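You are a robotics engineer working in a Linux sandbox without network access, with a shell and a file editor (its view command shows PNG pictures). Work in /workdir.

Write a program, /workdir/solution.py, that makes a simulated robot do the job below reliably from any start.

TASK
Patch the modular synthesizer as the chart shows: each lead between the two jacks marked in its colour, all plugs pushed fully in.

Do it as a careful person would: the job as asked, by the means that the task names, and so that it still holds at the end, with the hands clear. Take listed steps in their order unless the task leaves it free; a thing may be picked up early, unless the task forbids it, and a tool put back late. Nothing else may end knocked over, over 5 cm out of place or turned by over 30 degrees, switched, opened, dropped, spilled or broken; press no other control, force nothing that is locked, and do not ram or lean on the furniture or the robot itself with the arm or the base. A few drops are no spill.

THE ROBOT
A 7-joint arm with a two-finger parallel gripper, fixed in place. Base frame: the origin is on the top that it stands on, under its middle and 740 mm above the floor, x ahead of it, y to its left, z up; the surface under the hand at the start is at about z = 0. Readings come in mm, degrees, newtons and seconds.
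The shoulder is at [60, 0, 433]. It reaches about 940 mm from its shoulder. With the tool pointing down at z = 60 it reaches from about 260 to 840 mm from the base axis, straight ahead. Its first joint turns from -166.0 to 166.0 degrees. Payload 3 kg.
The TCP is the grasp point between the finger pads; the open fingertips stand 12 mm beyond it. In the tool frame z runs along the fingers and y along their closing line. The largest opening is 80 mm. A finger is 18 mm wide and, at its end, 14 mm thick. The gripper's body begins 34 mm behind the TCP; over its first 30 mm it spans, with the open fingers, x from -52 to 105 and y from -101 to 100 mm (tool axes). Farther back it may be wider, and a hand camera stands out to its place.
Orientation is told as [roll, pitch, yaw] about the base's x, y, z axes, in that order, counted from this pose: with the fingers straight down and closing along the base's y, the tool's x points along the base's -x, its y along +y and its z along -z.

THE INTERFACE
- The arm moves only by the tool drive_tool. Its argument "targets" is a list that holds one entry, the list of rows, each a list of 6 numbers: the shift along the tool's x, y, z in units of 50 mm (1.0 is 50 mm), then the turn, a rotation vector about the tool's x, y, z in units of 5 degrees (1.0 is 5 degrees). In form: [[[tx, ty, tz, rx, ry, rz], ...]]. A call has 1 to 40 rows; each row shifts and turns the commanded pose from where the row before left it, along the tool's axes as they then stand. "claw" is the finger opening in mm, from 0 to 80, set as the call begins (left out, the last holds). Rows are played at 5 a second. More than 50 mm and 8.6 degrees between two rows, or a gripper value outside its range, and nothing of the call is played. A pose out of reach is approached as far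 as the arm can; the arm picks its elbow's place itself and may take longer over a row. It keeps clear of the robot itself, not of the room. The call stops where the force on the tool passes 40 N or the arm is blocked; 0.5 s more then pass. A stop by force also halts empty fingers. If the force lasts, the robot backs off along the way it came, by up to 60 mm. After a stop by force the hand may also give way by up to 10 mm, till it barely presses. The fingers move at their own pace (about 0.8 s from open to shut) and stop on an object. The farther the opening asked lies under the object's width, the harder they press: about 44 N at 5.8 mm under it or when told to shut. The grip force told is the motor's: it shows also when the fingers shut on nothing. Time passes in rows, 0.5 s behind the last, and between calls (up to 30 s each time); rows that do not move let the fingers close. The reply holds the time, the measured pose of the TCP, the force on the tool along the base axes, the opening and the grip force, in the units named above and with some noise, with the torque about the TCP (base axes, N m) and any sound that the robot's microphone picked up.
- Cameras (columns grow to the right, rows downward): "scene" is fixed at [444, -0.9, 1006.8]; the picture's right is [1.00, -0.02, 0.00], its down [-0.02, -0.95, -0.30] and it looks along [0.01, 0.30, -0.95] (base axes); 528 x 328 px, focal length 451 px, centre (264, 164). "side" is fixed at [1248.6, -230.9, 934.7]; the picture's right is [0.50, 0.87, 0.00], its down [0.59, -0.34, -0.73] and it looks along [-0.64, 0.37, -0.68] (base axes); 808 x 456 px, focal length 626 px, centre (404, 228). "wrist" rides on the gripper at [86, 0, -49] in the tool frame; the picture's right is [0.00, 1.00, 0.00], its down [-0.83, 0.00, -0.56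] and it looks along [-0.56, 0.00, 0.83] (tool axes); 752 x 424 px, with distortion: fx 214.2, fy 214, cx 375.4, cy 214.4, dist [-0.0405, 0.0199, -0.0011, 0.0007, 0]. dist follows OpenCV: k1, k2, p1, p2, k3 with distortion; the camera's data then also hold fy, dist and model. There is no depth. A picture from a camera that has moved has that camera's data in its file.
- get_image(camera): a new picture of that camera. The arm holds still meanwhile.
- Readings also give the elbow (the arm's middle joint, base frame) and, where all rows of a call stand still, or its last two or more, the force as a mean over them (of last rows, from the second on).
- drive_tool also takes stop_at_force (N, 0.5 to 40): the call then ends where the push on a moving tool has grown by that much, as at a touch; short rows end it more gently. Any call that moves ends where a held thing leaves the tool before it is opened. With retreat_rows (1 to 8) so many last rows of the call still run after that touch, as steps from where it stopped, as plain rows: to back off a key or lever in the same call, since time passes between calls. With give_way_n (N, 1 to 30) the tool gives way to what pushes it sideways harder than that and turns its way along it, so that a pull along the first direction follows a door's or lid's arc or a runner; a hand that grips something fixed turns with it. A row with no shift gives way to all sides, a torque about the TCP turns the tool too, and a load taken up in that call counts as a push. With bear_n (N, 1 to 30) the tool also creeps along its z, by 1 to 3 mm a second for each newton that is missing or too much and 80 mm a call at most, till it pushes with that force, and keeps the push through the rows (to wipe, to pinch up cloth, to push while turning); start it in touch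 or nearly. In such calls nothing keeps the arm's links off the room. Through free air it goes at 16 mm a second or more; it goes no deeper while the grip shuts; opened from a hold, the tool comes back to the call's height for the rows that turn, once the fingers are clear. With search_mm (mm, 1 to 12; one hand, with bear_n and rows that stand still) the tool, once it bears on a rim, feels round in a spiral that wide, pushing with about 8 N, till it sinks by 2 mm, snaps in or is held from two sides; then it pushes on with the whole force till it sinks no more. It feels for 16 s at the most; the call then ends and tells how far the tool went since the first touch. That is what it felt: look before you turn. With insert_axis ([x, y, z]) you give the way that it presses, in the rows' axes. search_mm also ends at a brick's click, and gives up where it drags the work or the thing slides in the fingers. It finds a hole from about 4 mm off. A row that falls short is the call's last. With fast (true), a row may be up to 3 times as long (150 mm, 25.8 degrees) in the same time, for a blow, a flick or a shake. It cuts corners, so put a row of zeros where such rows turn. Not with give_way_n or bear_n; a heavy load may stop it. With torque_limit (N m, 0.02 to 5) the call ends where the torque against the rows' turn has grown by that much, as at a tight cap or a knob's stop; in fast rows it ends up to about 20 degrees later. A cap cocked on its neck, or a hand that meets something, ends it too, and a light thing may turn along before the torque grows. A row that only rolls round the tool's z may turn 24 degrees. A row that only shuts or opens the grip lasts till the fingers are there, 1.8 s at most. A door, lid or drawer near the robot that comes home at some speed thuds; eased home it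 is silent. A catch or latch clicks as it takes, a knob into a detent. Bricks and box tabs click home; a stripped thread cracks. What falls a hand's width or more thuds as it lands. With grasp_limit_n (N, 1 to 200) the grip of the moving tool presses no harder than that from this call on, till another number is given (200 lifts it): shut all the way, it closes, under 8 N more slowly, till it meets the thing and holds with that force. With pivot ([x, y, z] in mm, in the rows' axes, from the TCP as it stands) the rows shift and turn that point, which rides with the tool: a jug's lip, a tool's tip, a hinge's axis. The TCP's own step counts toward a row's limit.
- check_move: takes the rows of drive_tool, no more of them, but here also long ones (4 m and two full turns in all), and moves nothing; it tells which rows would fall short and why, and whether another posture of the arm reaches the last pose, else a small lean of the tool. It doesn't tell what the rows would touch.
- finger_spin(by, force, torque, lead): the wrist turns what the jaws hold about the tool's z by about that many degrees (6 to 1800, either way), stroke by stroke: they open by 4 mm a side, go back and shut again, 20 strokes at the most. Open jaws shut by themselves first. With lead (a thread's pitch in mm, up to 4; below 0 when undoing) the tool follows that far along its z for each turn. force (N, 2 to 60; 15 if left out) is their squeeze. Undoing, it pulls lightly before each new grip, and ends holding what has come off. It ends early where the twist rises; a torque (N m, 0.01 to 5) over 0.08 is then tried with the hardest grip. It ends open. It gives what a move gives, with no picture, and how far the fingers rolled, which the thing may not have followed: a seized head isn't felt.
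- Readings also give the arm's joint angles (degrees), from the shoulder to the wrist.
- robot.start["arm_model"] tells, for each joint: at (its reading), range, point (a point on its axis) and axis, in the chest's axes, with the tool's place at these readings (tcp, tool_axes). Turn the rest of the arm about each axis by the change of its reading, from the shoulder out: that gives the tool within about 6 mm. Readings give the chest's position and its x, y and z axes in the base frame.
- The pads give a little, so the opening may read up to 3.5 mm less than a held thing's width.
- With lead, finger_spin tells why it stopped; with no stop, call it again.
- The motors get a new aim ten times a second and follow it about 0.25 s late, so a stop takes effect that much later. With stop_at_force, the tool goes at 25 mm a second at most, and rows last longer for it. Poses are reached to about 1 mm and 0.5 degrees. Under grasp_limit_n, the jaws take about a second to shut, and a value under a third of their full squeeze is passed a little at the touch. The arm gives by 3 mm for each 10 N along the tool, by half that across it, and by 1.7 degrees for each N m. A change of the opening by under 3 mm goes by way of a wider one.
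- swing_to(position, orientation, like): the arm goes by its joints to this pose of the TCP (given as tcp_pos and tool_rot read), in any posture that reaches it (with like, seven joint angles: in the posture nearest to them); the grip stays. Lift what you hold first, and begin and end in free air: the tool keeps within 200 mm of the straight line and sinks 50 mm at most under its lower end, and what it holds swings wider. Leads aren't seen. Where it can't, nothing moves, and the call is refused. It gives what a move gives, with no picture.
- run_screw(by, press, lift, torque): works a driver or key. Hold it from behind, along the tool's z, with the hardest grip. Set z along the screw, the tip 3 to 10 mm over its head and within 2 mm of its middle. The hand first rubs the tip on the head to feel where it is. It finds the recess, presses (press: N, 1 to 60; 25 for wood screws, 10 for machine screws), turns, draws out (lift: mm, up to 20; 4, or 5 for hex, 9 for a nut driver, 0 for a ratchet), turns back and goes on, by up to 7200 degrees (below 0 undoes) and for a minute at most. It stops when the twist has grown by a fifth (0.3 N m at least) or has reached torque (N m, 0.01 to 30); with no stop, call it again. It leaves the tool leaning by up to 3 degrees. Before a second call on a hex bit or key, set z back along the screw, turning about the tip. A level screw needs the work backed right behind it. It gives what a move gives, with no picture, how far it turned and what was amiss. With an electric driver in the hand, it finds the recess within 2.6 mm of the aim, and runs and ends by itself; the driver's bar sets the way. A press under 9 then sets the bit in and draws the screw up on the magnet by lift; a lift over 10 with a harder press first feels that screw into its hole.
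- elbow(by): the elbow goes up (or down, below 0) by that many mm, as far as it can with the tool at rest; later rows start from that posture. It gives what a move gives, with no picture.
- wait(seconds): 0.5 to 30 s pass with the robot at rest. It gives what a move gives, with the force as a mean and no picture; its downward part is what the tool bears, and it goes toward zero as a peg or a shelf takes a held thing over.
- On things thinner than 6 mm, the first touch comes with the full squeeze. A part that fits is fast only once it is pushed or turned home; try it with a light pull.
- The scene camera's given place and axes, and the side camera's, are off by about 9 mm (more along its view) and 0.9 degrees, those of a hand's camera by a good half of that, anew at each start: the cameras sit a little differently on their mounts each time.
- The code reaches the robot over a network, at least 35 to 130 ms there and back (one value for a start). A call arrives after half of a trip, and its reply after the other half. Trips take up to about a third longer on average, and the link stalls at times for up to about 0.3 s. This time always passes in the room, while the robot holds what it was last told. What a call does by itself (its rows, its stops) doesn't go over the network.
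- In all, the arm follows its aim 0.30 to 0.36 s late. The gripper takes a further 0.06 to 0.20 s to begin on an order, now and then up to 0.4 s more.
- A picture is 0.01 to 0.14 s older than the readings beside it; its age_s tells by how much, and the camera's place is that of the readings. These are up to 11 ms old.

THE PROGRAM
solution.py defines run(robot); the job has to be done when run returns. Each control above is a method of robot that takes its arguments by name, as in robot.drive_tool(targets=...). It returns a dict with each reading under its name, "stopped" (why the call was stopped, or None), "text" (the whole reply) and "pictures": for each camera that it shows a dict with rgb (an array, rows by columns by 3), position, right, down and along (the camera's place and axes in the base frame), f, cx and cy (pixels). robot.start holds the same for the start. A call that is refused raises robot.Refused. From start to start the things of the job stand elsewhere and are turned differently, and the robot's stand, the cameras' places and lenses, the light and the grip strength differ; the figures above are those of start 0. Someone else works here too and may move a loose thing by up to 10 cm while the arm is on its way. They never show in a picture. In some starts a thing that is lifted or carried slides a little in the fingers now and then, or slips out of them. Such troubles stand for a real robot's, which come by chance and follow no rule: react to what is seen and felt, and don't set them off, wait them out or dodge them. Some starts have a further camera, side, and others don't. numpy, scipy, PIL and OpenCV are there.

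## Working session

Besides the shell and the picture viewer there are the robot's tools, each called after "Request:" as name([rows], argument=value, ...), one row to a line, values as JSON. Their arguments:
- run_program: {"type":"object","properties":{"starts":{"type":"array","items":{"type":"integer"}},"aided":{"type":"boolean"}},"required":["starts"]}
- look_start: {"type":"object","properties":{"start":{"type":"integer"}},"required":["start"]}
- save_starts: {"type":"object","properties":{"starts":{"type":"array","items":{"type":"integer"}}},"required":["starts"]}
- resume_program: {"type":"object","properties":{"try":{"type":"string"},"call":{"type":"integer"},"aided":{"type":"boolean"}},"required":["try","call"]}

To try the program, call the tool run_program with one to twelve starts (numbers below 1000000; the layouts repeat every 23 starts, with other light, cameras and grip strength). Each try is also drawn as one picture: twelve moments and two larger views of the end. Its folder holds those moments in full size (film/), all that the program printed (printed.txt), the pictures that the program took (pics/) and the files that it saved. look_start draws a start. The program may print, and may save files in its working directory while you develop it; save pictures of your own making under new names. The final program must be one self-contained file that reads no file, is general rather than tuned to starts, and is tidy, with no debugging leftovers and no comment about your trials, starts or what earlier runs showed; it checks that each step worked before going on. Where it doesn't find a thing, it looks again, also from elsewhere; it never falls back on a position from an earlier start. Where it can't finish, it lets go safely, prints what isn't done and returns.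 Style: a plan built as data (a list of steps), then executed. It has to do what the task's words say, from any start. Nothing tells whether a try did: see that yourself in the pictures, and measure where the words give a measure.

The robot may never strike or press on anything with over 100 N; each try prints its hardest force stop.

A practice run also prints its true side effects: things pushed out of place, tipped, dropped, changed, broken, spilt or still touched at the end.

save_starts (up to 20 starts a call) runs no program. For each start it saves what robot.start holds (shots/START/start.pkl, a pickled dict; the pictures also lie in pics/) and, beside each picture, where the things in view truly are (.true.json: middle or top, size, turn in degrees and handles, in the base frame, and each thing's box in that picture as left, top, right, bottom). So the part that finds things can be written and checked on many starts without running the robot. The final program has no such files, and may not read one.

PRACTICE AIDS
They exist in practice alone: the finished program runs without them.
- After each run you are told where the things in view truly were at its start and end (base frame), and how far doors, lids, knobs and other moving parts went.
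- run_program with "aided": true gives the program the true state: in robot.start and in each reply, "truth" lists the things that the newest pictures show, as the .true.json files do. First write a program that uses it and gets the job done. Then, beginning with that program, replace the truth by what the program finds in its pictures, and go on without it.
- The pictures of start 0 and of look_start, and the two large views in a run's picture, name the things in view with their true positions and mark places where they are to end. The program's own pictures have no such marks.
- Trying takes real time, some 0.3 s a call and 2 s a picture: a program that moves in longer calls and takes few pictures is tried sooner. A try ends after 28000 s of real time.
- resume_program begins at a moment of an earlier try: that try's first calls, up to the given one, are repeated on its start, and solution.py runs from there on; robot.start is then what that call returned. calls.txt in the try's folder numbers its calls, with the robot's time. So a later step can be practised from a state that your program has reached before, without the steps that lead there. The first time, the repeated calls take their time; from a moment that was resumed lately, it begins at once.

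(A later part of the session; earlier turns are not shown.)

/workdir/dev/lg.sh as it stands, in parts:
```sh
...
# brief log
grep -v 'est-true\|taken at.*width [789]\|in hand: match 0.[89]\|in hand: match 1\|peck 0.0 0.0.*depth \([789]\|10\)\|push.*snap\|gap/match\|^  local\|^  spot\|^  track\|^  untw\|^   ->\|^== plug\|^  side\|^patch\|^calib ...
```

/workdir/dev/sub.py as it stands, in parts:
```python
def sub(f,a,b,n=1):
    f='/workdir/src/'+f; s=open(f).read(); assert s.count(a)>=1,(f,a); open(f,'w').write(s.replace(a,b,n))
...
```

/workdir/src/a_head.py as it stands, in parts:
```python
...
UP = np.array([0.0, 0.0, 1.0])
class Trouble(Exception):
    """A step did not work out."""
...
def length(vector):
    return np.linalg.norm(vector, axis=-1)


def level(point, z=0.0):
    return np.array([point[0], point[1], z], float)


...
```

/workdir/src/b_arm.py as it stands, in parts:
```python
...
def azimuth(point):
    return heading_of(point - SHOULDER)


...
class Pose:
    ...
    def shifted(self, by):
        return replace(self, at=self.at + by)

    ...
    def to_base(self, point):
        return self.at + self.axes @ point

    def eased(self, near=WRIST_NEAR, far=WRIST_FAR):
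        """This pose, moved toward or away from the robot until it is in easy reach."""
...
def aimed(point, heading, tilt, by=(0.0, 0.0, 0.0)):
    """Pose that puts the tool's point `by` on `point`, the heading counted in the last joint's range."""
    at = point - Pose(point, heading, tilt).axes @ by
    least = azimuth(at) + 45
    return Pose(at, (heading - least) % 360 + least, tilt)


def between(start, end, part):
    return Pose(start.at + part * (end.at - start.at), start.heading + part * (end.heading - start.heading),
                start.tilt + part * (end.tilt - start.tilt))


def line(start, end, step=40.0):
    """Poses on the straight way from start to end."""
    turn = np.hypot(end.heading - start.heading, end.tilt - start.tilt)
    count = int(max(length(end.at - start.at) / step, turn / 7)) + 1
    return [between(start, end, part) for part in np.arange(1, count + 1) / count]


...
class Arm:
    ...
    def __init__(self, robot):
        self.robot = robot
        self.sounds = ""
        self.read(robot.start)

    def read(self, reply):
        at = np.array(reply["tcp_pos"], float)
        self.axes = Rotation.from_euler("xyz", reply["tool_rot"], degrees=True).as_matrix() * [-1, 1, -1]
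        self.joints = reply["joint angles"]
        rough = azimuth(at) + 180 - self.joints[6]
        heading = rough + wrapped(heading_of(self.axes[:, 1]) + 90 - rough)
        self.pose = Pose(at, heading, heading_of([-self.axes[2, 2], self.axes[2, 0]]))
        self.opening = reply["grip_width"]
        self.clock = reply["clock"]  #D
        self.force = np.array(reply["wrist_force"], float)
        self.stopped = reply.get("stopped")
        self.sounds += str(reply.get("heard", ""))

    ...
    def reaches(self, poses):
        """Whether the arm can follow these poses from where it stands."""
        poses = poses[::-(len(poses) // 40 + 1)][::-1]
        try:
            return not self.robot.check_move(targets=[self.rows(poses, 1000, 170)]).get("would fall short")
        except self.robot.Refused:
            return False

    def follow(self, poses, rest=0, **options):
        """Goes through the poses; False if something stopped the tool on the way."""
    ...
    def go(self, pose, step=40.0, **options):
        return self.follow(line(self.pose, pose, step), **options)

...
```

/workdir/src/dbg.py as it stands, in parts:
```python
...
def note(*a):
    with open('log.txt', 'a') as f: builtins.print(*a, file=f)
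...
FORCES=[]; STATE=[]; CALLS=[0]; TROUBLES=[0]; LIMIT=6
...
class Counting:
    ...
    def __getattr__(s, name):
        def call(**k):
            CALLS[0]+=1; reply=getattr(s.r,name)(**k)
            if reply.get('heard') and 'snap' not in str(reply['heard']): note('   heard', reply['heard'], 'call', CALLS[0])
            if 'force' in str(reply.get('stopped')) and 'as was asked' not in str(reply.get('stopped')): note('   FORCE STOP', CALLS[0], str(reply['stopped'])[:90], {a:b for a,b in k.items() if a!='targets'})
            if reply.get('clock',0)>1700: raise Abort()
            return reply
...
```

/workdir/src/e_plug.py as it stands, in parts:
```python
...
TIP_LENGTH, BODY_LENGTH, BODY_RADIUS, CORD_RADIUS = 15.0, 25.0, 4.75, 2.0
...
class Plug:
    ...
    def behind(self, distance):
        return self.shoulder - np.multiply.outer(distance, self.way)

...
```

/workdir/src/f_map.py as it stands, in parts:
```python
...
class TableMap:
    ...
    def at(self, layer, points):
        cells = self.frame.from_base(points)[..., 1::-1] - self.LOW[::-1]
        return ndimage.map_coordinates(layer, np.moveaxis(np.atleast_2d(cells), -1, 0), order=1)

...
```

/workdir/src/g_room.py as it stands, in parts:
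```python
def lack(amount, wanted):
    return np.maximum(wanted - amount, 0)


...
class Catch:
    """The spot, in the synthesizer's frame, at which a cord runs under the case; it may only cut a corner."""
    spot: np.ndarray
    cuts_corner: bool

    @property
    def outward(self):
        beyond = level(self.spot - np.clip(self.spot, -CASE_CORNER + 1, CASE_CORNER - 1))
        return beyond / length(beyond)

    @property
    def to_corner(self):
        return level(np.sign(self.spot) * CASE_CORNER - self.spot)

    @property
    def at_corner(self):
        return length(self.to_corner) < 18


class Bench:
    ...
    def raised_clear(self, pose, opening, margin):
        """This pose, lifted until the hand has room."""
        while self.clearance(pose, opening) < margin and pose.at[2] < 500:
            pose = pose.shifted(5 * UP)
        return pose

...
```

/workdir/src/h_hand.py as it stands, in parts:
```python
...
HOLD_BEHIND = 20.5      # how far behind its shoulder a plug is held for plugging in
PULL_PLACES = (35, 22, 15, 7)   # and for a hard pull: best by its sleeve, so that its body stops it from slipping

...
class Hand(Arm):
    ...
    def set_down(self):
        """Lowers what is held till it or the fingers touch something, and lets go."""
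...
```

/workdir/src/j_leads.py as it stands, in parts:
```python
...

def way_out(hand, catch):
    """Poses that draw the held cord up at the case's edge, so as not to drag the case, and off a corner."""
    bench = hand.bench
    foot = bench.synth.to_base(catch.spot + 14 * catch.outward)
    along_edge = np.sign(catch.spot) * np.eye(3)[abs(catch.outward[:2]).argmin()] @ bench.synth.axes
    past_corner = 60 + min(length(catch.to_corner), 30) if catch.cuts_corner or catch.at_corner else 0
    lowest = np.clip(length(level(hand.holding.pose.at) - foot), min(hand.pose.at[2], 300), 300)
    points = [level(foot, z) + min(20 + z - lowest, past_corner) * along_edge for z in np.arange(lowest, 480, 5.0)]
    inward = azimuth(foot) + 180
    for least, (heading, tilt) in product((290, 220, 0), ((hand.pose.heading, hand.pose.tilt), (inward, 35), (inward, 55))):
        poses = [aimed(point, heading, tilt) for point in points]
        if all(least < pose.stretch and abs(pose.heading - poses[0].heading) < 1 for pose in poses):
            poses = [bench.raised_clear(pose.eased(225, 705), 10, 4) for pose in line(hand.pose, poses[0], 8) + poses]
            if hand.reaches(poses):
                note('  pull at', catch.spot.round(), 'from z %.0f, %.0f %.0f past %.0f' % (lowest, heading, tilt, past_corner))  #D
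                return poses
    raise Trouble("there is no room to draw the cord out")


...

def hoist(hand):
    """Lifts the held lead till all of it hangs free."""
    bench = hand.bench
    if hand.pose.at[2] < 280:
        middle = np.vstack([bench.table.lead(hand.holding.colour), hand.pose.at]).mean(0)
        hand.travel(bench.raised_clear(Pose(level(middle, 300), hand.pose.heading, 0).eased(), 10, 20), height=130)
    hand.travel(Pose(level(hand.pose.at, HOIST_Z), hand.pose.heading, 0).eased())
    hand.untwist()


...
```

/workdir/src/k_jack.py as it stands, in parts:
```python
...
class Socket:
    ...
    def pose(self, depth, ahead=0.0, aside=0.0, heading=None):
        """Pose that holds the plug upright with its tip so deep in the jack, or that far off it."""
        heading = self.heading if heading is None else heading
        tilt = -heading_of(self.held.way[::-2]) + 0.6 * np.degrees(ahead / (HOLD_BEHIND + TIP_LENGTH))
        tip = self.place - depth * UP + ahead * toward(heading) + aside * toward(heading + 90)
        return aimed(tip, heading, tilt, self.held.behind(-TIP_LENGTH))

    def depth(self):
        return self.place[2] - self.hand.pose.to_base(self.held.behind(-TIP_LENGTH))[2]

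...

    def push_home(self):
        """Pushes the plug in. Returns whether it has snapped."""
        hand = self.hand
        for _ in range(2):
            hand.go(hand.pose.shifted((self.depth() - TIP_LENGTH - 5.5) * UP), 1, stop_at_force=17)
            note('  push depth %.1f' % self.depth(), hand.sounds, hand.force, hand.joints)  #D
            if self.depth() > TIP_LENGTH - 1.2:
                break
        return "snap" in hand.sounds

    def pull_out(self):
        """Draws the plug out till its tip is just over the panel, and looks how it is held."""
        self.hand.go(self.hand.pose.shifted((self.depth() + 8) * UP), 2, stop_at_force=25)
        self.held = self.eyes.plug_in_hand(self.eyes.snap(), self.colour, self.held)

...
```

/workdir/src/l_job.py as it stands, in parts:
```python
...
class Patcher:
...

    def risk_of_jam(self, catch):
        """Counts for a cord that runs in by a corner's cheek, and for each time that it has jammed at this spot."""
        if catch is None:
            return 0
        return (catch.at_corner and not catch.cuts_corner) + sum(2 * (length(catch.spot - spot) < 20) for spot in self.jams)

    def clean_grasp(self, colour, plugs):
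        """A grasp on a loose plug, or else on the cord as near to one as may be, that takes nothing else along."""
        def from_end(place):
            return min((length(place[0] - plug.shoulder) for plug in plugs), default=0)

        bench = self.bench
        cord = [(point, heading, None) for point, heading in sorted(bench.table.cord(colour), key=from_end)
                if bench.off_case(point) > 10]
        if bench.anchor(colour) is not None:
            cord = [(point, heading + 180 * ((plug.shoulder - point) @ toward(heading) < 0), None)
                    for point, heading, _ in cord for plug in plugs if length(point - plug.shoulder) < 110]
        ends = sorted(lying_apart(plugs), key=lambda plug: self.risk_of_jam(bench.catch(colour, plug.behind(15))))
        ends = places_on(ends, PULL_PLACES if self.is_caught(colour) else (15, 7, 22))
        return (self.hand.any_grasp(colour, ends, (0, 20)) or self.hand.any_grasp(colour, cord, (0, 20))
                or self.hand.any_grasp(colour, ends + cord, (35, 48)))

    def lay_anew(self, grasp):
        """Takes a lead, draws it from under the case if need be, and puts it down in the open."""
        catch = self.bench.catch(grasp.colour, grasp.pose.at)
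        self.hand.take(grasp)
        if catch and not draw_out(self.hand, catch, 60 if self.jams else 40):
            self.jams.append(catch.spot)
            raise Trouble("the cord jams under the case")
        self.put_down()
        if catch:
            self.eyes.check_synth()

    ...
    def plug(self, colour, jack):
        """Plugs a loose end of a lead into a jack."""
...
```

Request:
run_program(starts=[41,42,29,18,16,38,31,5,13], aided=true)

```text
start 41: the program ran to its end; ended at 234 s after 137 calls; force stops 0; side effects: none; picture: runs/024_start41/film.png
truly, at the start (base frame, mm): yellow patch lead middle [171.0, -188.0, 2.0]; yellow plug middle [66.0, -135.0, 5.0], turned 73.0 degrees; yellow plug middle [55.0, -173.0, 5.0], turned 73.0 degrees; blue patch lead middle [154.0, -597.0, 2.0]; blue plug middle [39.0, -566.0, 5.0], turned 91.0 degrees; blue plug middle [39.0, -606.0, 5.0], turned 91.0 degrees; red patch lead middle [357.0, -2.0, 2.0]; red plug middle [240.0, 7.0, 5.0], turned 96.0 degrees; red plug middle [244.0, -32.0, 5.0], turned 96.0 degrees; green patch lead middle [247.0, -515.0, 2.0]; green plug middle [130.0, -527.0, 5.0], turned 106.0 degrees; green plug middle [141.0, -566.0, 5.0], turned 106.0 degrees; patch chart middle [510.0, -327.0, 133.0], turned -91.0 degrees; modular synthesizer middle [221.0, -304.0, 34.0], turned -89.0 degrees
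truly, at the end (base frame, mm): yellow patch lead middle [-55.0, -354.0, 17.0]; yellow plug middle [-29.0, -486.0, 5.0], turned -112.0 degrees; yellow plug middle [-51.0, -234.0, 5.0], turned 124.0 degrees; blue patch lead middle [154.0, -597.0, 2.0]; blue plug middle [39.0, -566.0, 5.0], turned 91.0 degrees; blue plug middle [39.0, -606.0, 5.0], turned 91.0 degrees; red patch lead middle [357.0, -2.0, 2.0]; red plug middle [240.0, 7.0, 5.0], turned 96.0 degrees; green patch lead middle [247.0, -515.0, 2.0]; green plug middle [130.0, -527.0, 5.0], turned 106.0 degrees; green plug middle [141.0, -566.0, 5.0], turned 106.0 degrees; modular synthesizer middle [209.0, -309.0, 34.0], turned -82.0 degrees; orange block middle [162.0, -760.0, 30.0], turned -85.0 degrees; teal block middle [252.0, -760.0, 45.0], turned -91.0 degrees

start 42: the program ran to its end; ended at 265 s after 139 calls; force stops 0; side effects: none; picture: runs/024_start42/film.png
truly, at the start (base frame, mm): yellow patch lead middle [312.0, 225.0, 2.0]; yellow plug middle [254.0, 123.0, 5.0], turned 160.0 degrees; yellow plug middle [291.0, 110.0, 5.0], turned 160.0 degrees; blue patch lead middle [656.0, 227.0, 2.0]; blue plug middle [684.0, 113.0, 5.0], turned -156.0 degrees; blue plug middle [721.0, 129.0, 5.0], turned -156.0 degrees; red patch lead middle [222.0, 199.0, 2.0]; red plug middle [156.0, 102.0, 5.0], turned 155.0 degrees; red plug middle [192.0, 85.0, 5.0], turned 155.0 degrees; green patch lead middle [602.0, 190.0, 4.0]; green plug middle [593.0, 73.0, 5.0], turned -144.0 degrees; green plug middle [626.0, 97.0, 5.0], turned -144.0 degrees; modular synthesizer middle [436.0, 260.0, 34.0], turned -3.0 degrees; patch chart middle [543.0, 581.0, 133.0], turned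 2.0 degrees
truly, at the end (base frame, mm): yellow patch lead middle [529.0, -10.0, 23.0]; yellow plug middle [665.0, 18.0, 6.0], turned 53.0 degrees; yellow plug middle [358.0, -3.0, 5.0], turned 82.0 degrees; blue patch lead middle [657.0, 227.0, 2.0]; blue plug middle [684.0, 113.0, 5.0], turned -156.0 degrees; blue plug middle [721.0, 129.0, 5.0], turned -156.0 degrees; red patch lead middle [215.0, 204.0, 2.0]; red plug middle [156.0, 102.0, 5.0], turned 156.0 degrees; red plug middle [194.0, 90.0, 5.0], turned 158.0 degrees; green patch lead middle [547.0, 44.0, 5.0]; green plug middle [357.0, 53.0, 5.0], turned 115.0 degrees; green plug middle [723.0, -16.0, 5.0], turned -83.0 degrees; modular synthesizer middle [434.0, 263.0, 34.0], turned -5.0 degrees; orange block middle [910.0, 212.0, 30.0], turned 5.0 degrees; teal block middle [910.0, 302.0, 45.0], turned -1.0 degrees

start 29: the program ran to its end; ended at 219 s after 113 calls; force stops 0; side effects: none; picture: runs/024_start29/film.png
truly, at the start (base frame, mm): yellow patch lead middle [196.0, 437.0, 2.0]; yellow plug middle [183.0, 321.0, 5.0], turned -177.0 degrees; yellow plug middle [223.0, 323.0, 5.0], turned -177.0 degrees; blue patch lead middle [600.0, 200.0, 2.0]; blue plug middle [617.0, 84.0, 5.0], turned -162.0 degrees; blue plug middle [655.0, 97.0, 5.0], turned -162.0 degrees; red patch lead middle [174.0, 201.0, 2.0]; red plug middle [208.0, 89.0, 5.0], turned -153.0 degrees; red plug middle [244.0, 107.0, 5.0], turned -153.0 degrees; green patch lead middle [656.0, 305.0, 2.0]; green plug middle [664.0, 188.0, 5.0], turned -167.0 degrees; green plug middle [703.0, 197.0, 5.0], turned -167.0 degrees; modular synthesizer middle [452.0, 290.0, 34.0], turned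 1.0 degrees; patch chart middle [520.0, 530.0, 133.0], turned 3.0 degrees
truly, at the end (base frame, mm): yellow patch lead middle [196.0, 437.0, 2.0]; yellow plug middle [183.0, 321.0, 5.0], turned -177.0 degrees; yellow plug middle [223.0, 323.0, 5.0], turned -177.0 degrees; blue patch lead middle [572.0, 12.0, 22.0]; blue plug middle [683.0, -48.0, 5.0], turned 166.0 degrees; blue plug middle [426.0, 5.0, 7.0], turned -10.0 degrees; red patch lead middle [174.0, 201.0, 2.0]; red plug middle [208.0, 89.0, 5.0], turned -153.0 degrees; red plug middle [244.0, 107.0, 5.0], turned -153.0 degrees; green patch lead middle [657.0, 305.0, 2.0]; green plug middle [664.0, 188.0, 5.0], turned -167.0 degrees; green plug middle [703.0, 197.0, 5.0], turned -167.0 degrees; modular synthesizer middle [448.0, 280.0, 34.0], turned -4.0 degrees; orange block middle [910.0, 212.0, 30.0], turned 5.0 degrees; teal block middle [910.0, 302.0, 45.0], turned -1.0 degrees; brown block middle [910.0, 392.0, 60.0], turned 4.0 degrees

start 18: the program ran to its end; ended at 321 s after 180 calls; force stops 1, the hardest at 40 N; side effects: none; picture: runs/024_start18/film.png
truly, at the start (base frame, mm): yellow patch lead middle [171.0, -188.0, 2.0]; yellow plug middle [66.0, -135.0, 5.0], turned 73.0 degrees; yellow plug middle [55.0, -173.0, 5.0], turned 73.0 degrees; blue patch lead middle [154.0, -597.0, 2.0]; blue plug middle [39.0, -566.0, 5.0], turned 91.0 degrees; blue plug middle [39.0, -606.0, 5.0], turned 91.0 degrees; red patch lead middle [357.0, -2.0, 2.0]; red plug middle [240.0, 7.0, 5.0], turned 96.0 degrees; red plug middle [244.0, -32.0, 5.0], turned 96.0 degrees; green patch lead middle [247.0, -515.0, 2.0]; green plug middle [130.0, -527.0, 5.0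], turned 106.0 degrees; green plug middle [141.0, -566.0, 5.0], turned 106.0 degrees; modular synthesizer middle [221.0, -304.0, 34.0], turned -89.0 degrees; patch chart middle [510.0, -327.0, 133.0], turned -91.0 degrees
truly, at the end (base frame, mm): yellow patch lead middle [-56.0, -592.0, 6.0]; yellow plug middle [47.0, -689.0, 5.0], turned -97.0 degrees; yellow plug middle [-42.0, -427.0, 5.0], turned 53.0 degrees; blue patch lead middle [154.0, -597.0, 2.0]; blue plug middle [39.0, -566.0, 5.0], turned 91.0 degrees; blue plug middle [39.0, -606.0, 5.0], turned 91.0 degrees; red patch lead middle [357.0, -2.0, 2.0]; red plug middle [240.0, 7.0, 5.0], turned 96.0 degrees; red plug middle [244.0, -32.0, 5.0], turned 96.0 degrees; green patch lead middle [247.0, -515.0, 2.0]; green plug middle [130.0, -527.0, 5.0], turned 106.0 degrees; green plug middle [141.0, -566.0, 5.0], turned 106.0 degrees; orange block middle [162.0, -760.0, 30.0], turned -85.0 degrees; cream block middle [152.0, -840.0, 15.0], turned -95.0 degrees; teal block middle [252.0, -760.0, 45.0], turned -91.0 degrees; orange block middle [242.0, -840.0, 30.0], turned -97.0 degrees

start 16: the program ran to its end; ended at 190 s after 104 calls; force stops 0; side effects: none; picture: runs/024_start16/film.png
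truly, at the start (base frame, mm): yellow patch lead middle [206.0, -120.0, 2.0]; yellow plug middle [100.0, -170.0, 5.0], turned 125.0 degrees; yellow plug middle [123.0, -203.0, 5.0], turned 125.0 degrees; blue patch lead middle [270.0, -550.0, 2.0]; blue plug middle [155.0, -575.0, 5.0], turned 112.0 degrees; blue plug middle [170.0, -612.0, 5.0], turned 112.0 degrees; red patch lead middle [342.0, 89.0, 2.0]; red plug middle [225.0, 77.0, 5.0], turned 106.0 degrees; red plug middle [236.0, 38.0, 5.0], turned 106.0 degrees; green patch lead middle [170.0, -488.0, 2.0]; green plug middle [68.0, -430.0, 5.0], turned 70.0 degrees; green plug middle [55.0, -468.0, 5.0], turned 70.0 degrees; patch chart middle [531.0, -222.0, 133.0], turned -86.0 degrees; modular synthesizer middle [274.0, -302.0, 34.0], turned -92.0 degrees
truly, at the end (base frame, mm): yellow patch lead middle [-61.0, -475.0, 19.0]; yellow plug middle [-106.0, -437.0, 5.0], turned -117.0 degrees; yellow plug middle [-113.0, -397.0, 5.0], turned -37.0 degrees; blue patch lead middle [270.0, -550.0, 2.0]; blue plug middle [155.0, -575.0, 5.0], turned 112.0 degrees; blue plug middle [170.0, -612.0, 5.0], turned 112.0 degrees; red patch lead middle [342.0, 89.0, 2.0]; red plug middle [225.0, 77.0, 5.0], turned 106.0 degrees; red plug middle [236.0, 38.0, 5.0], turned 106.0 degrees; green patch lead middle [170.0, -488.0, 2.0]; green plug middle [68.0, -430.0, 5.0], turned 70.0 degrees; green plug middle [55.0, -468.0, 5.0], turned 70.0 degrees; orange block middle [162.0, -760.0, 30.0], turned -85.0 degrees; teal block middle [252.0, -760.0, 45.0], turned -91.0 degrees; cream block middle [152.0, -840.0, 15.0], turned -95.0 degrees; modular synthesizer middle [267.0, -306.0, 34.0], turned -88.0 degrees

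start 38: the program ran to its end; ended at 170 s after 89 calls; force stops 0; side effects: none; picture: runs/024_start38/film.png
truly, at the start (base frame, mm): yellow patch lead middle [288.0, 220.0, 2.0]; yellow plug middle [317.0, 107.0, 5.0], turned -156.0 degrees; yellow plug middle [353.0, 123.0, 5.0], turned -156.0 degrees; blue patch lead middle [737.0, 265.0, 2.0]; blue plug middle [743.0, 145.0, 5.0], turned -156.0 degrees; blue plug middle [779.0, 162.0, 5.0], turned -156.0 degrees; red patch lead middle [205.0, 274.0, 2.0]; red plug middle [185.0, 158.0, 5.0], turned -180.0 degrees; red plug middle [225.0, 159.0, 5.0], turned -180.0 degrees; green patch lead middle [669.0, 438.0, 2.0]; green plug middle [661.0, 320.0, 5.0], turned -173.0 degrees; green plug middle [700.0, 326.0, 5.0], turned -173.0 degrees; modular synthesizer middle [441.0, 310.0, 34.0], turned -2.0 degrees; patch chart middle [418.0, 569.0, 133.0], turned 1.0 degrees
truly, at the end (base frame, mm): yellow patch lead middle [581.0, 67.0, 16.0]; yellow plug middle [713.0, 42.0, 5.0], turned 51.0 degrees; yellow plug middle [459.0, -48.0, 5.0], turned 151.0 degrees; blue patch lead middle [737.0, 265.0, 2.0]; blue plug middle [743.0, 145.0, 5.0], turned -156.0 degrees; blue plug middle [779.0, 162.0, 5.0], turned -156.0 degrees; red patch lead middle [205.0, 274.0, 2.0]; red plug middle [185.0, 158.0, 5.0], turned -180.0 degrees; red plug middle [225.0, 159.0, 5.0], turned -180.0 degrees; green patch lead middle [669.0, 438.0, 2.0]; green plug middle [661.0, 320.0, 5.0], turned -173.0 degrees; green plug middle [700.0, 326.0, 5.0], turned -173.0 degrees; modular synthesizer middle [440.0, 308.0, 34.0], turned -1.0 degrees; orange block middle [910.0, 212.0, 30.0], turned 5.0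 degrees; teal block middle [910.0, 302.0, 45.0], turned -1.0 degrees; brown block middle [910.0, 392.0, 60.0], turned 4.0 degrees

start 31: the program ran to its end; ended at 343 s after 179 calls; force stops 0; side effects: none; picture: runs/024_start31/film.png
truly, at the start (base frame, mm): yellow patch lead middle [319.0, 217.0, 2.0]; yellow plug middle [284.0, 105.0, 5.0], turned 172.0 degrees; yellow plug middle [323.0, 100.0, 5.0], turned 172.0 degrees; blue patch lead middle [650.0, 196.0, 2.0]; blue plug middle [694.0, 87.0, 5.0], turned -148.0 degrees; blue plug middle [728.0, 108.0, 5.0], turned -148.0 degrees; red patch lead middle [154.0, 377.0, 2.0]; red plug middle [154.0, 273.0, 5.0], turned -165.0 degrees; red plug middle [192.0, 283.0, 5.0], turned -165.0 degrees; green patch lead middle [631.0, 326.0, 3.0]; green plug middle [650.0, 209.0, 5.0], turned -163.0 degrees; green plug middle [694.0, 228.0, 5.0], turned -157.0 degrees; patch chart middle [319.0, 528.0, 133.0], turned 1.0 degrees
truly, at the end (base frame, mm): yellow patch lead middle [532.0, 9.0, 20.0]; yellow plug middle [677.0, -26.0, 6.0], turned 29.0 degrees; yellow plug middle [359.0, 71.0, 5.0], turned 61.0 degrees; blue patch lead middle [634.0, 109.0, 9.0]; blue plug middle [723.0, 274.0, 5.0], turned -20.0 degrees; blue plug middle [463.0, 36.0, 7.0], turned 94.0 degrees; red patch lead middle [154.0, 377.0, 2.0]; red plug middle [154.0, 273.0, 5.0], turned -165.0 degrees; red plug middle [192.0, 283.0, 5.0], turned -165.0 degrees; green patch lead middle [547.0, -30.0, 3.0]; green plug middle [731.0, 47.0, 5.0], turned -67.0 degrees; green plug middle [348.0, -34.0, 7.0], turned 82.0 degrees; modular synthesizer middle [450.0, 257.0, 34.0], turned -8.0 degrees; orange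 block middle [910.0, 212.0, 30.0], turned 5.0 degrees; teal block middle [910.0, 302.0, 45.0], turned -1.0 degrees; cream block middle [990.0, 202.0, 15.0], turned -5.0 degrees

start 5: the program ran to its end; ended at 241 s after 132 calls; force stops 0; side effects: none; picture: runs/024_start5/film.png
truly, at the start (base frame, mm): yellow patch lead middle [331.0, 238.0, 2.0]; yellow plug middle [261.0, 144.0, 5.0], turned 153.0 degrees; yellow plug middle [297.0, 126.0, 5.0], turned 153.0 degrees; blue patch lead middle [741.0, 242.0, 2.0]; blue plug middle [753.0, 125.0, 5.0], turned -165.0 degrees; blue plug middle [791.0, 135.0, 5.0], turned -165.0 degrees; red patch lead middle [165.0, 340.0, 2.0]; red plug middle [122.0, 231.0, 5.0], turned 168.0 degrees; red plug middle [161.0, 222.0, 5.0], turned 168.0 degrees; green patch lead middle [619.0, 217.0, 2.0]; green plug middle [597.0, 100.0, 5.0], turned -162.0 degrees; green plug middle [635.0, 112.0, 5.0], turned -162.0 degrees; modular synthesizer middle [444.0, 323.0, 34.0], turned 11.0 degrees; patch chart middle [483.0, 564.0, 133.0], turned -3.0 degrees
truly, at the end (base frame, mm): yellow patch lead middle [659.0, 29.0, 4.0]; yellow plug middle [693.0, 176.0, 5.0], turned 31.0 degrees; yellow plug middle [484.0, 5.0, 5.0], turned 80.0 degrees; blue patch lead middle [741.0, 242.0, 2.0]; blue plug middle [753.0, 125.0, 5.0], turned -165.0 degrees; blue plug middle [791.0, 135.0, 5.0], turned -165.0 degrees; red patch lead middle [165.0, 340.0, 2.0]; red plug middle [122.0, 231.0, 5.0], turned 168.0 degrees; red plug middle [161.0, 222.0, 5.0], turned 168.0 degrees; green patch lead middle [484.0, 88.0, 3.0]; green plug middle [387.0, -49.0, 5.0], turned 170.0 degrees; green plug middle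 [645.0, 75.0, 5.0], turned -94.0 degrees; orange block middle [910.0, 212.0, 30.0], turned 5.0 degrees; teal block middle [910.0, 302.0, 45.0], turned -1.0 degrees; modular synthesizer middle [450.0, 316.0, 34.0], turned 17.0 degrees; cream block middle [990.0, 202.0, 15.0], turned -5.0 degrees

start 13: the program ran to its end; ended at 269 s after 141 calls; force stops 0; side effects: none; picture: runs/024_start13/film.png
truly, at the start (base frame, mm): yellow patch lead middle [376.0, -51.0, 2.0]; yellow plug middle [264.0, -84.0, 5.0], turned 116.0 degrees; yellow plug middle [281.0, -120.0, 5.0], turned 116.0 degrees; blue patch lead middle [672.0, -330.0, 2.0]; blue plug middle [567.0, -384.0, 5.0], turned 153.0 degrees; blue plug middle [603.0, -402.0, 5.0], turned 153.0 degrees; red patch lead middle [338.0, 37.0, 2.0]; red plug middle [221.0, 30.0, 5.0], turned 103.0 degrees; red plug middle [230.0, -9.0, 5.0], turned 103.0 degrees; green patch lead middle [760.0, -189.0, 2.0]; green plug middle [669.0, -263.0, 5.0], turned 139.0 degrees; green plug middle [699.0, -289.0, 5.0], turned 139.0 degrees; patch chart middle [676.0, 110.0, 133.0], turned -43.0 degrees; modular synthesizer middle [535.0, -106.0, 34.0], turned -64.0 degrees
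truly, at the end (base frame, mm): yellow patch lead middle [362.0, -385.0, 26.0]; yellow plug middle [480.0, -498.0, 5.0], turned 7.0 degrees; yellow plug middle [224.0, -277.0, 5.0], turned 154.0 degrees; blue patch lead middle [672.0, -330.0, 2.0]; blue plug middle [567.0, -384.0, 5.0], turned 153.0 degrees; blue plug middle [603.0, -402.0, 5.0], turned 153.0 degrees; red patch lead middle [338.0, 37.0, 2.0]; red plug middle [221.0, 30.0, 5.0], turned 103.0 degrees; red plug middle [230.0, -9.0, 5.0], turned 103.0 degrees; green patch lead middle [760.0, -189.0, 2.0]; green plug middle [669.0, -263.0, 5.0], turned 139.0 degrees; green plug middle [699.0, -289.0, 5.0], turned 139.0 degrees; modular synthesizer middle [508.0, -147.0, 34.0], turned -44.0 degrees; orange block middle [793.0, -494.0, 30.0], turned -40.0 degrees
```

```bash
cd /workdir; for s in 41 42 29 18 16 38 31 5 13; do echo "--- $s"; grep -E 'grasp|pull at|forces|TROUBLE|TOTAL|moved|FORCE|heard|RAKE|FAILED' runs/024_start$s/log.txt | sed -E 's/\[(-?[0-9.]+, ){6}-?[0-9.]+\]//; s/ +/ /g' | cut -c1-200; done
```

```text
--- 41
 RAKE [-156. -179. 15.] -8 40 -93.62715641126852
 RAKE [-147. -166. 15.] -8 49 -109.62715641126852
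 grasp yellow plug [-118. -141. 6.] turn 228 tilt 46 litter 6
 pull at [-103. -73. 0.] from z 93, 109 55 past 0
 synth moved [-11.7 -3.9 6.3] 1.00
 forces 94:2 108:2 148:6 109:0 184:7 144:1 218:9 178:1 258:9 218:1 294:9 253:1 331:1 365:4 329:1 402:11 364:0 440:1 478:1
TOTAL [-11.7 -3.9 6.3]
--- 42
 grasp yellow plug [-131. -133. 5.] turn 0 tilt 0 litter 6
 pull at [-108. -72. 0.] from z 90, 214 35 past 0
 synth moved [-2.6 3.2 -1.8] 0.70
 forces 92:1 114:7 93:1 150:8 110:2 186:7 145:1 221:8 180:1 262:10 219:0 296:8 255:1 328:10 292:1 365:4 327:1 400:1 436:0 475:1
 grasp green plug [ 159. -157. 5.] turn 0 tilt 0 litter 6
 pull at [161. -70. 0.] from z 92, 301 -0 past 67
 forces 92:1 113:1 147:1 187:1 222:1 257:1 292:1 332:1 368:2 402:1 438:1 477:1
TOTAL [-2.6 3.2 -1.8]
--- 29
 grasp blue plug [ 156. -185. 4.] turn 0 tilt 0 litter 6
 pull at [112. -73. 0.] from z 108, 289 -1 past 0
 heard thud call 56
 TROUBLE the cord did not come out from under the case (stopped in row 9: the held thing left the tool; the commanded pose is now the measured one) t=94 call=56
 synth moved [-1.1 -4.1 -1.6] 0.87
 forces 101:1 107:1 141:3 109:1 177:8 138:1 214:10 181:1
 grasp blue plug [ 161. -238. 9.] turn 0 tilt 0 litter 6
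 pull at [109. -74. -0.] from z 158, 303 -0 past 0
 synth moved [-2.9 -6.5 -2.9] 0.87
 forces 114:1 133:1 154:0 188:2 224:8 183:2 259:8 219:1 293:8 253:1 334:9 294:1 366:6 330:2 403:9 364:1 439:0 478:1
TOTAL [ -4. -10.6 -4.6]
--- 18
 RAKE [-155. -176. 15.] -8 49 -93.53824506951383
 RAKE [-146. -167. 15.] -8 40 -109.53824506951383
 FORCE STOP 72 stopped in row 10: the force on the tool passed its limit at 40 N (the readings are from a {'stop_at_force': 2.5}
 grasp yellow plug [-102. -142. 5.] turn 200 tilt 46 litter 6
 pull at [-108. -74. 0.] from z 94, 109 55 past 0
 TROUBLE the cord did not come out from under the case (stopped in row 8: the held thing left the tool; the commanded pose is now the measured one) t=134 call=93
 synth moved [-7.4 -2.6 3.2] 0.67
 forces 96:0 94:1
 TROUBLE the lead cannot be taken anywhere t=145 call=105
 grasp yellow plug [ 2. -98. 4.] turn 0 tilt 18 litter 6
 TROUBLE the hand met something above the lead t=196 call=121
 grasp yellow plug [ 3. -98. 6.] turn 0 tilt 46 litter 6
 pull at [ -7. -75. 0.] from z 93, 102 35 past 0
 synth moved [-6.5 -4.6 3.4] 0.71
 forces 95:1 93:1 128:6 92:1 163:8 124:1 197:8 158:1 233:7 192:1 268:8 228:1 300:9 266:1 338:12 297:1 374:1 407:1 444:0 477:0
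TOTAL [-13.9 -7.2 6.6]
--- 16
 grasp yellow plug [ -97. -150. 5.] turn 180 tilt 46 litter 6
 TROUBLE the arm fell short of a pose t=65 call=46
 grasp yellow cord [-227. -59. 0.] turn 0 tilt 46 litter 6
 pull at [-147. -77. 0.] from z 95, 130 55 past 69
 synth moved [-6.6 -3.6 3.2] 0.47
 forces 95:2 95:1 130:1 164:3 125:1 200:7 159:1 237:1 268:1 305:1 341:1 375:0 409:1 446:1 480:1
TOTAL [-6.6 -3.6 3.2]
--- 38
 grasp yellow plug [ -93. -168. 8.] turn 0 tilt 0 litter 6
 pull at [-132. -74. 0.] from z 90, 223 35 past 0
 synth moved [-0.7 -2.3 0.5] 0.66
 forces 91:1 91:1 124:6 91:1 158:6 122:1 196:6 154:0 229:7 191:0 266:8 224:1 302:1 334:0 371:1 405:1 440:1 476:1
TOTAL [-0.7 -2.3 0.5]
--- 31
 grasp yellow plug [-102. -152. 6.] turn 0 tilt 0 litter 6
 pull at [-98. -73. -0.] from z 91, 214 35 past 0
 synth moved [ 0.2 -2.2 0.9] 0.75
 forces 92:0 112:1 145:6 107:1 185:4 146:1 220:8 184:0 254:7 218:0 289:7 254:1 329:8 294:1 365:7 328:0 401:1 436:1 476:1
 grasp green plug [240. 15. 6.] turn 180 tilt 46 litter 6
 pull at [161. 66. 0.] from z 95, 114 46 past 68
 forces 94:1 95:1 130:0 165:0 200:1 235:1 270:1 304:0 340:0 376:1 410:1 445:1 480:1
 grasp blue plug [280. -91. 6.] turn 0 tilt 0 litter 6
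 pull at [159. 36. 0.] from z 166, 302 -0 past 0
 forces 115:1 137:1 159:1 186:2 220:5 182:1 260:1 295:2 331:1 366:1 400:1 436:1 476:1
TOTAL [ 0.2 -2.2 0.9]
--- 5
 grasp green plug [ 103. -224. 7.] turn 0 tilt 0 litter 6
 pull at [160. -68. 1.] from z 172, 287 0 past 67
 forces 117:2 143:0 167:1 197:1 231:1 268:2 300:1 337:1 372:0 407:1 441:1 477:1
 grasp yellow plug [-169. -144. 5.] turn 0 tilt 0 litter 6
 pull at [-101. -73. 1.] from z 91, 216 35 past 0
 synth moved [ 5.3 -7.4 5.4] 0.55
 forces 92:1 102:1 139:8 103:0 175:6 137:1 215:6 178:1 252:9 211:1 284:7 248:1 326:10 286:1 361:1 398:7 364:0 437:1 476:1
TOTAL [ 5.3 -7.4 5.4]
--- 13
 grasp yellow plug [ -99. -209. 6.] turn 0 tilt 18 litter 6
 pull at [-94. -73. 0.] from z 123, 207 18 past 0
 heard thud call 52
 TROUBLE the cord did not come out from under the case (stopped in row 4: the held thing left the tool; the commanded pose is now the measured one) t=75 call=52
 synth moved [-4.2 -4.9 2.7] 0.67
 forces 107:1 119:1
 grasp yellow plug [-151. -197. 6.] turn 0 tilt 18 litter 6
 pull at [-160. -67. -0.] from z 132, 182 35 past 67
 heard thud call 81
 TROUBLE the cord did not come out from under the case (stopped in row 12: the held thing left the tool; the commanded pose is now the measured one) t=135 call=81
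 synth moved [-18.3 -26.6 13.3] 0.69
 forces 111:1 131:1 155:5 128:1 190:7 153:1 228:9 186:1
 grasp yellow plug [ -94. -157. 6.] turn 0 tilt 0 litter 6
 pull at [-98. -73. -0.] from z 90, 159 35 past 0
 synth moved [-5.1 -9.5 4.3] 0.67
 forces 92:1 108:7 92:1 146:8 106:1 186:7 144:1 219:8 182:1 254:7 217:1 288:8 253:1 330:10 291:0 365:5 326:1 399:8 361:1 436:1 475:1
TOTAL [-27.7 -41. 20.3]
```

```bash
cd /workdir && cat runs/024_start13/log.txt | cut -c1-220 | head -60; sed -n 44,54p runs/024_start13/calls.txt | cut -c1-260; grep -n 'taken at' runs/024_*/log.txt | cut -c1-120
```

```text
calibrate [ 535.4 -106.6  -64.1] [ 0.3 -5.   5.9 -0.5  0.2 -0.2 -0.1 -0.5 -0.7] 0.96
patch {0: [0, 2], 1: [1, 4], 2: [3, 6], 3: [5, 7]}
== free the yellow lead from under the case
yellow open [0, 2] [([-137, -244, 6], 0, 0), ([-98, -244, 6], 1, 0)] t=46 call=39 map01
  untwist [391.2 -28.2 214.6] [83.3, 49.0, -83.0, 145.2, 47.4, 74.7, -37.9] 46.3
   -> [58.2, 9.0, -61.2, 148.8, 12.5, 41.6, -9.1] None 49.0
   -> [3.7, 7.0, -8.1, 148.5, 2.3, 24.7, -1.4] None 51.5
  grasp yellow plug [ -99. -209.    6.] turn 0 tilt 18 litter 6
  taken at [-0.9  0.3  0.1] z 14.6 width 7.8
  pull at [-94. -73.   0.] from z 123, 207 18 past 0
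   heard thud call 52
  TROUBLE the cord did not come out from under the case (stopped in row 4: the held thing left the tool; the commanded pose is now the measured one) [-3.5, 18.4, -4.3, 150.7, -19.7, 27.1, -16.2] t=75 call=52
  synth moved [-4.2 -4.9  2.7] 0.67
  forces 107:1 119:1
yellow open [0, 2] [([-152, -231, 5], -2, 0), ([-70, -240, 6], -6, -9)] t=87 call=64 map02
  grasp yellow plug [-151. -197.    6.] turn 0 tilt 18 litter 6
  taken at [-0.3 -0.3 -0.2] z 14.3 width 8.1
  pull at [-160.  -67.   -0.] from z 132, 182 35 past 67
   heard thud call 81
  TROUBLE the cord did not come out from under the case (stopped in row 12: the held thing left the tool; the commanded pose is now the measured one) [-8.2, -3.5, 5.1, 155.1, -2.7, 63.5, -2.7] t=135 call=81
  synth moved [-18.3 -26.6  13.3] 0.69
  forces 111:1 131:1 155:5 128:1 190:7 153:1 228:9 186:1
yellow open [0, 2] [([-106, -174, 4], -36, -3), ([-197, -283, 6], -17, -2)] t=148 call=93 map03
  grasp yellow plug [ -94. -157.    6.] turn 0 tilt 0 litter 6
  taken at [-0.5 -0.1  0. ] z 12.3 width 8.6
  pull at [-98. -73.  -0.] from z 90, 159 35 past 0
  track [[255.0, -282.0], [82.0, -198.0], [-80.0, -300.0]] cost 0
  synth moved [-5.1 -9.5  4.3] 0.67
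  forces 92:1 108:7 92:1 146:8 106:1 186:7 144:1 219:8 182:1 254:7 217:1 288:8 253:1 330:10 291:0 365:5 326:1 399:8 361:1 436:1 475:1
yellow open [0, 2] [([-123, -295, 6], -58, 0), ([231, -278, 4], 50, 0)] t=269 call=141 map04
TOTAL [-27.7 -41.   20.3]
END [] t=269 call=141 cpu 8
44 55.2 s drive_tool
45 59.2 s drive_tool
46 61.8 s drive_tool
47 64.0 s drive_tool
48 66.3 s drive_tool
49 66.5 s check_move
50 70.0 s drive_tool
51 73.5 s drive_tool
52 75.1 s drive_tool
53 75.2 s get_image
54 77.2 s drive_tool
runs/024_start13/log.txt:9:  taken at [-0.9  0.3  0.1] z 14.6 width 7.8
runs/024_start13/log.txt:17:  taken at [-0.3 -0.3 -0.2] z 14.3 width 8.1
runs/024_start13/log.txt:25:  taken at [-0.5 -0.1  0. ] z 12.3 width 8.6
runs/024_start16/log.txt:13:  taken at [ 0.3  0.3 -0.1] z 15.0 width 1.4
runs/024_start18/log.txt:13:  taken at [ 0.   0.8 -0.2] z 14.9 width 4.7
runs/024_start18/log.txt:25:  taken at [ 0.3 -0.   0.5] z 15.6 width 8.0
runs/024_start29/log.txt:6:  taken at [-0.9 -0.   0.1] z 12.4 width 6.3
runs/024_start29/log.txt:14:  taken at [0.2 0.4 0.3] z 12.6 width 6.5
runs/024_start31/log.txt:9:  taken at [-0.  -0.   0.1] z 12.4 width 6.2
runs/024_start31/log.txt:18:  taken at [-0.5  0.   0.1] z 15.2 width 8.3
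runs/024_start31/log.txt:26:  taken at [0.7 0.  0. ] z 12.3 width 6.3
runs/024_start38/log.txt:9:  taken at [-0.8  0.8  0.6] z 12.9 width 5.8
runs/024_start41/log.txt:16:  taken at [ 1.5 -0.8  1. ] z 16.1 width 1.9
runs/024_start42/log.txt:9:  taken at [ 0.3 -0.3  0.1] z 12.4 width 6.5
runs/024_start42/log.txt:20:  taken at [0.4 0.8 0.3] z 12.6 width 6.2
runs/024_start5/log.txt:6:  taken at [0.1 0.3 0.2] z 12.5 width 6.0
runs/024_start5/log.txt:17:  taken at [ 0.2 -0.8  0.2] z 12.5 width 6.2
```

View /workdir/runs/024_start13/film.png

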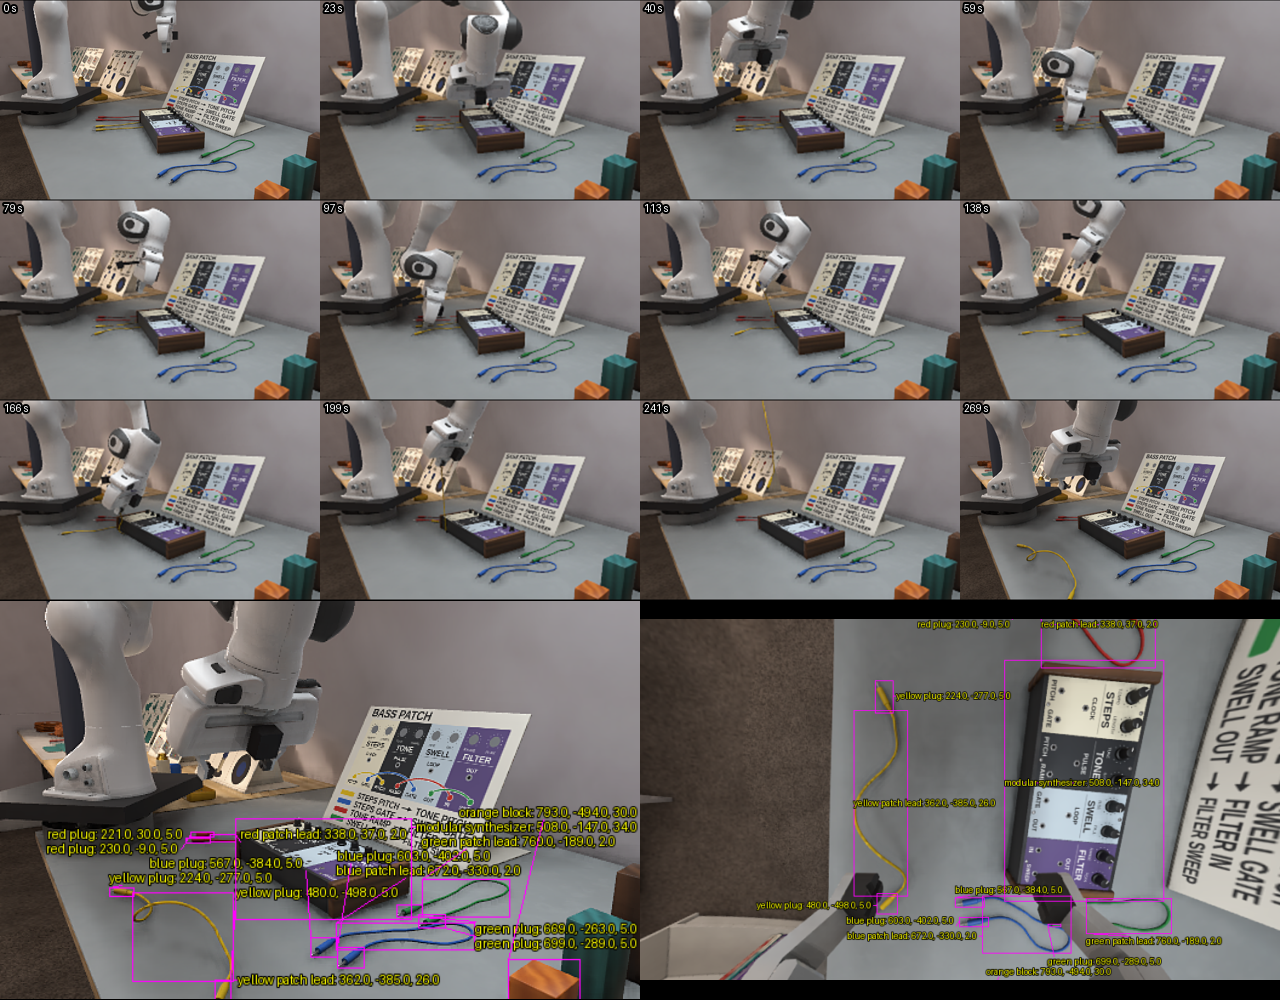

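```bash
cd /workdir && cat dev/sub.py; for d in runs/02[012]_start*; do echo -n "$(basename $d): "; grep -E 'heard|push depth|UNPLUG|PRESS AGAIN' $d/log.txt | sed -E 's/ *push depth ([0-9.]+) ([^[]*)\[.*/P\1\2/; s/ *heard (.*) call.*/<\1>/; s/ *PRESS AGAIN ([0-9]).*/AG\1/; s/ *UNPLUG /UN/; s/ //g; s/P[0-9.]+snap/s/' | tr '\n' ' '; echo; done
```

```text
def sub(f,a,b,n=1):
    f='/workdir/src/'+f; s=open(f).read(); assert s.count(a)>=1,(f,a); open(f,'w').write(s.replace(a,b,n))
def between(f,a,b,new):
    f='/workdir/src/'+f; s=open(f).read(); i=s.index(a); j=s.index(b,i+1) if b else len(s); open(f,'w').write(s[:i]+new+s[j:])
020_start1: 
020_start10: <thud> UN1 <pop> 
020_start16: <thud> 
020_start17: 
020_start18: 
020_start20: UN5 <pop> 
020_start3: 
020_start7: 
021_start10: s s s s s P18.1 P13.6 P13.7 P15.4 s s s AG1 s 
021_start11: s s 
021_start16: s s s s s s s UN3 <pop> s s AG4 s s 
021_start18: <thud> s s s s s s AG7 s s s AG7 s s s AG3 s AG6 s s AG5 s s AG7 s s 
021_start20: s s AG1 s s P10.2 P13.6 s s P9.7 P11.3 s s s s 
021_start21: s s s s s s s s 
021_start7: s s s s s s s s AG1 s s AG4 s s 
021_start8: s P11.5 P11.6 s s s s s s s AG0 s s AG1 s s 
022_start25: s s s AG5 s s s s s s s s AG5 s s AG7 s 
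022_start27: s s P9.6 P11.6 s s s s s s AG4 s s AG1 s s 
022_start29: <thud> <thud> s s s s P10.7 P13.1 P12.8 s s 
022_start31: s UN0 <pop> s s P11.4 P11.4 s s s s s s AG6 s s AG0 s s AG2 s s AG1 s s AG4 s s AG6 s s UN6 <pop> <pop> s AG1 s AG1 
022_start32: s s s s s P12.5 P12.6 s s s AG0 s s AG2 s s AG4 s s AG6 s s 
022_start34: s s s s s s s P13.2 P13.4 P11.2 P12.3 s 
022_start35: s s s s AG7 s s s s s s AG0 s s 
022_start37: s s s s s s s s AG6 s s AG5 s s 
022_start38: s s s s s s s 
022_start41: <thud> <thud> s s s s s s AG7 s s s s 
022_start42: <thud> 
022_start45: s s s s s s P15.5 s AG5 s s 
```

```bash
cd /workdir && cat > /tmp/e1.py <<'EOF'
exec(open('/workdir/dev/sub.py').read())
between('j_leads.py','def way_out','def hoist','''def way_out(hand, catch, past_corner):
    """Poses that draw the held cord up at the case's edge, so as not to drag the case, and so far along the edge.

    The tool leans so that the held plug points upward, if the arm's reach allows it.
    """
    def cost(poses):
        upward = (poses[0].tilt - grasp.pose.tilt) * (-1 if grasp.flip else 1)
        return (lack(min(pose.stretch for pose in poses), (290, 225)).sum() + 0.1 * abs(poses[0].heading - hand.pose.heading)
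                + (lack(upward, 45) if grasp.plug else 0.2 * abs(upward)) + 10 * np.ptp([pose.heading for pose in poses]))

    bench, grasp = hand.bench, hand.holding
    foot = bench.synth.to_base(catch.spot + 14 * catch.outward)
    along_edge = np.sign(catch.spot) * np.eye(3)[abs(catch.outward[:2]).argmin()] @ bench.synth.axes
    lowest = np.clip(length(level(grasp.pose.at) - foot), min(hand.pose.at[2], 300), 300)
    points = [level(foot, z) + min(20 + z - lowest, past_corner) * along_edge for z in np.arange(lowest, 480, 5.0)]
    turns = product((hand.pose.heading, azimuth(foot) + 180), (0, -15, 20, 35, 45, 55))
    for poses in sorted(([aimed(point, *turn) for point in points] for turn in turns), key=cost):
        poses = [bench.raised_clear(pose.eased(225, 705), 10, 4) for pose in line(hand.pose, poses[0], 8) + poses]
        if hand.reaches(poses):
            note('  pull at', catch.spot.round(), 'from z %.0f, %.0f %.0f past %.0f' % (lowest, poses[-1].heading - hand.pose.heading, poses[-1].tilt, past_corner))  #D
            return poses
    raise Trouble("there is no room to draw the cord out")


def draw_out(hand, catch, slack, past_corner):
    """Draws the held cord from under the case stroke by stroke, easing off by `slack` whenever it is taut.

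    If it stays taut then, the case hangs on it: it is let down and put back, and False is returned.
    A cord that does not slip off a corner soon is drawn straight up instead.
    """
    def is_taut_at(index):
        nonlocal now
        way = np.sign(index - now)
        if way and not hand.follow([poses[step] for step in range(now + way, index + way, way)], rest=3, stop_at_force=25):
            raise Trouble(f"the cord did not come out from under the case ({hand.stopped})")
        now = index
        FORCES.append('%.0f:%.0f' % (hand.pose.at[2], length(hand.force)))  #D
        return length(hand.force) > 2.5

    poses, now, tugs = [hand.pose] + way_out(hand, catch, past_corner), 0, 0
    for top in filter(is_taut_at, np.linspace(0, len(poses) - 1, len(poses) // 7 + 1).astype(int)[1:]):
        if is_taut_at(max(top - slack // 5, 0)):
            is_taut_at(0)
            hand.set_down()
            return False
        tugs += 1
        if past_corner and tugs == 3:
            return draw_out(hand, catch, slack, 0)
    return True


''')
sub('g_room.py','''    @property
    def at_corner(self):
        return length(self.to_corner) < 18
''','''    @property
    def past_corner(self):
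        """How far along the edge the cord is best drawn, for it to slip off the corner."""
        return 60 + min(length(self.to_corner), 30) if self.cuts_corner or length(self.to_corner) < 18 else 0

    @property
    def risk(self):
        """Of a pull here dragging the case, or of the cord jamming beside the corner's cheek."""
        return (self.past_corner > 0) + 2 * (length(self.to_corner) < 18 and not self.cuts_corner)
''')
sub('g_room.py','return np.maximum(wanted - amount, 0)','return np.maximum(np.subtract(wanted, amount), 0)')
between('l_job.py','    def risk_of_jam','    def clean_grasp','''    def risk_of_pull(self, colour, plug):
        """The risk in pulling a lead from under the case by this plug; it grows with each jam at that spot."""
        catch = self.bench.catch(colour, plug.behind(15))
        return catch.risk + sum(4 * (length(catch.spot - spot) < 20) for spot in self.jams) if catch else 0

''')
sub('l_job.py','key=lambda plug: self.risk_of_jam(bench.catch(colour, plug.behind(15))))','key=partial(self.risk_of_pull, colour))')
sub('l_job.py','draw_out(self.hand, catch, 60 if self.jams else 40)','draw_out(self.hand, catch, 60 if self.jams else 40, catch.past_corner)')
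sub('h_hand.py','PULL_PLACES = (35,','PULL_PLACES = (37,')

# sounds
sub('b_arm.py','''        self.sounds = ""\n''','''        self.snaps = 0              # plugs heard to snap in, less those heard to pop out\n''')
sub('b_arm.py','''        self.sounds += str(reply.get("heard", ""))''','''        heard = str(reply.get("heard", ""))
        self.snaps += heard.count("snap") - heard.count("pop")''')
between('k_jack.py','    def push_home','    def pull_out','''    def push_home(self):
        """Pushes the plug in. Returns whether it has snapped."""
        hand, snaps = self.hand, self.hand.snaps
        for _ in range(2):
            hand.go(hand.pose.shifted((self.depth() - TIP_LENGTH - 5.5) * UP), 1, stop_at_force=17)
            note('  push depth %.1f' % self.depth(), 'snap' * (hand.snaps - snaps), hand.force, hand.joints)  #D
            if self.depth() > TIP_LENGTH - 1.2:
                break
        return hand.snaps > snaps

''')
sub('dbg.py',"if reply.get('heard') and 'snap' not in str(reply['heard']):","if reply.get('heard'):")
EOF
python3 /tmp/e1.py; grep -h "snap" runs/022_start25/log.txt | head -3; grep -h -o "push depth [0-9.]* [^[]*" runs/0*/log.txt | awk '{ $1=$2=$3=""; print }' | sort | uniq -c;  grep -h -o "heard .* call" runs/0*/log.txt | sort | uniq -c
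```

```text
  push depth 14.9 snap [-0.6 -0.3  0.3] [-49.8, 74.7, 42.9, 160.3, -8.8, -24.2, -106.9]
  push depth 14.9 snap [-2.4 -2.8 19.5] [-43.1, 67.8, 36.7, 150.0, -39.7, -20.6, -71.0]
  push depth 14.5 snap [-5.1 -2.8 16.1] [-49.2, 71.6, 52.1, 138.4, 2.6, -3.3, -107.0]
     24   
      4    plug
    212    snap
      8 heard pop call
     11 heard thud call
```

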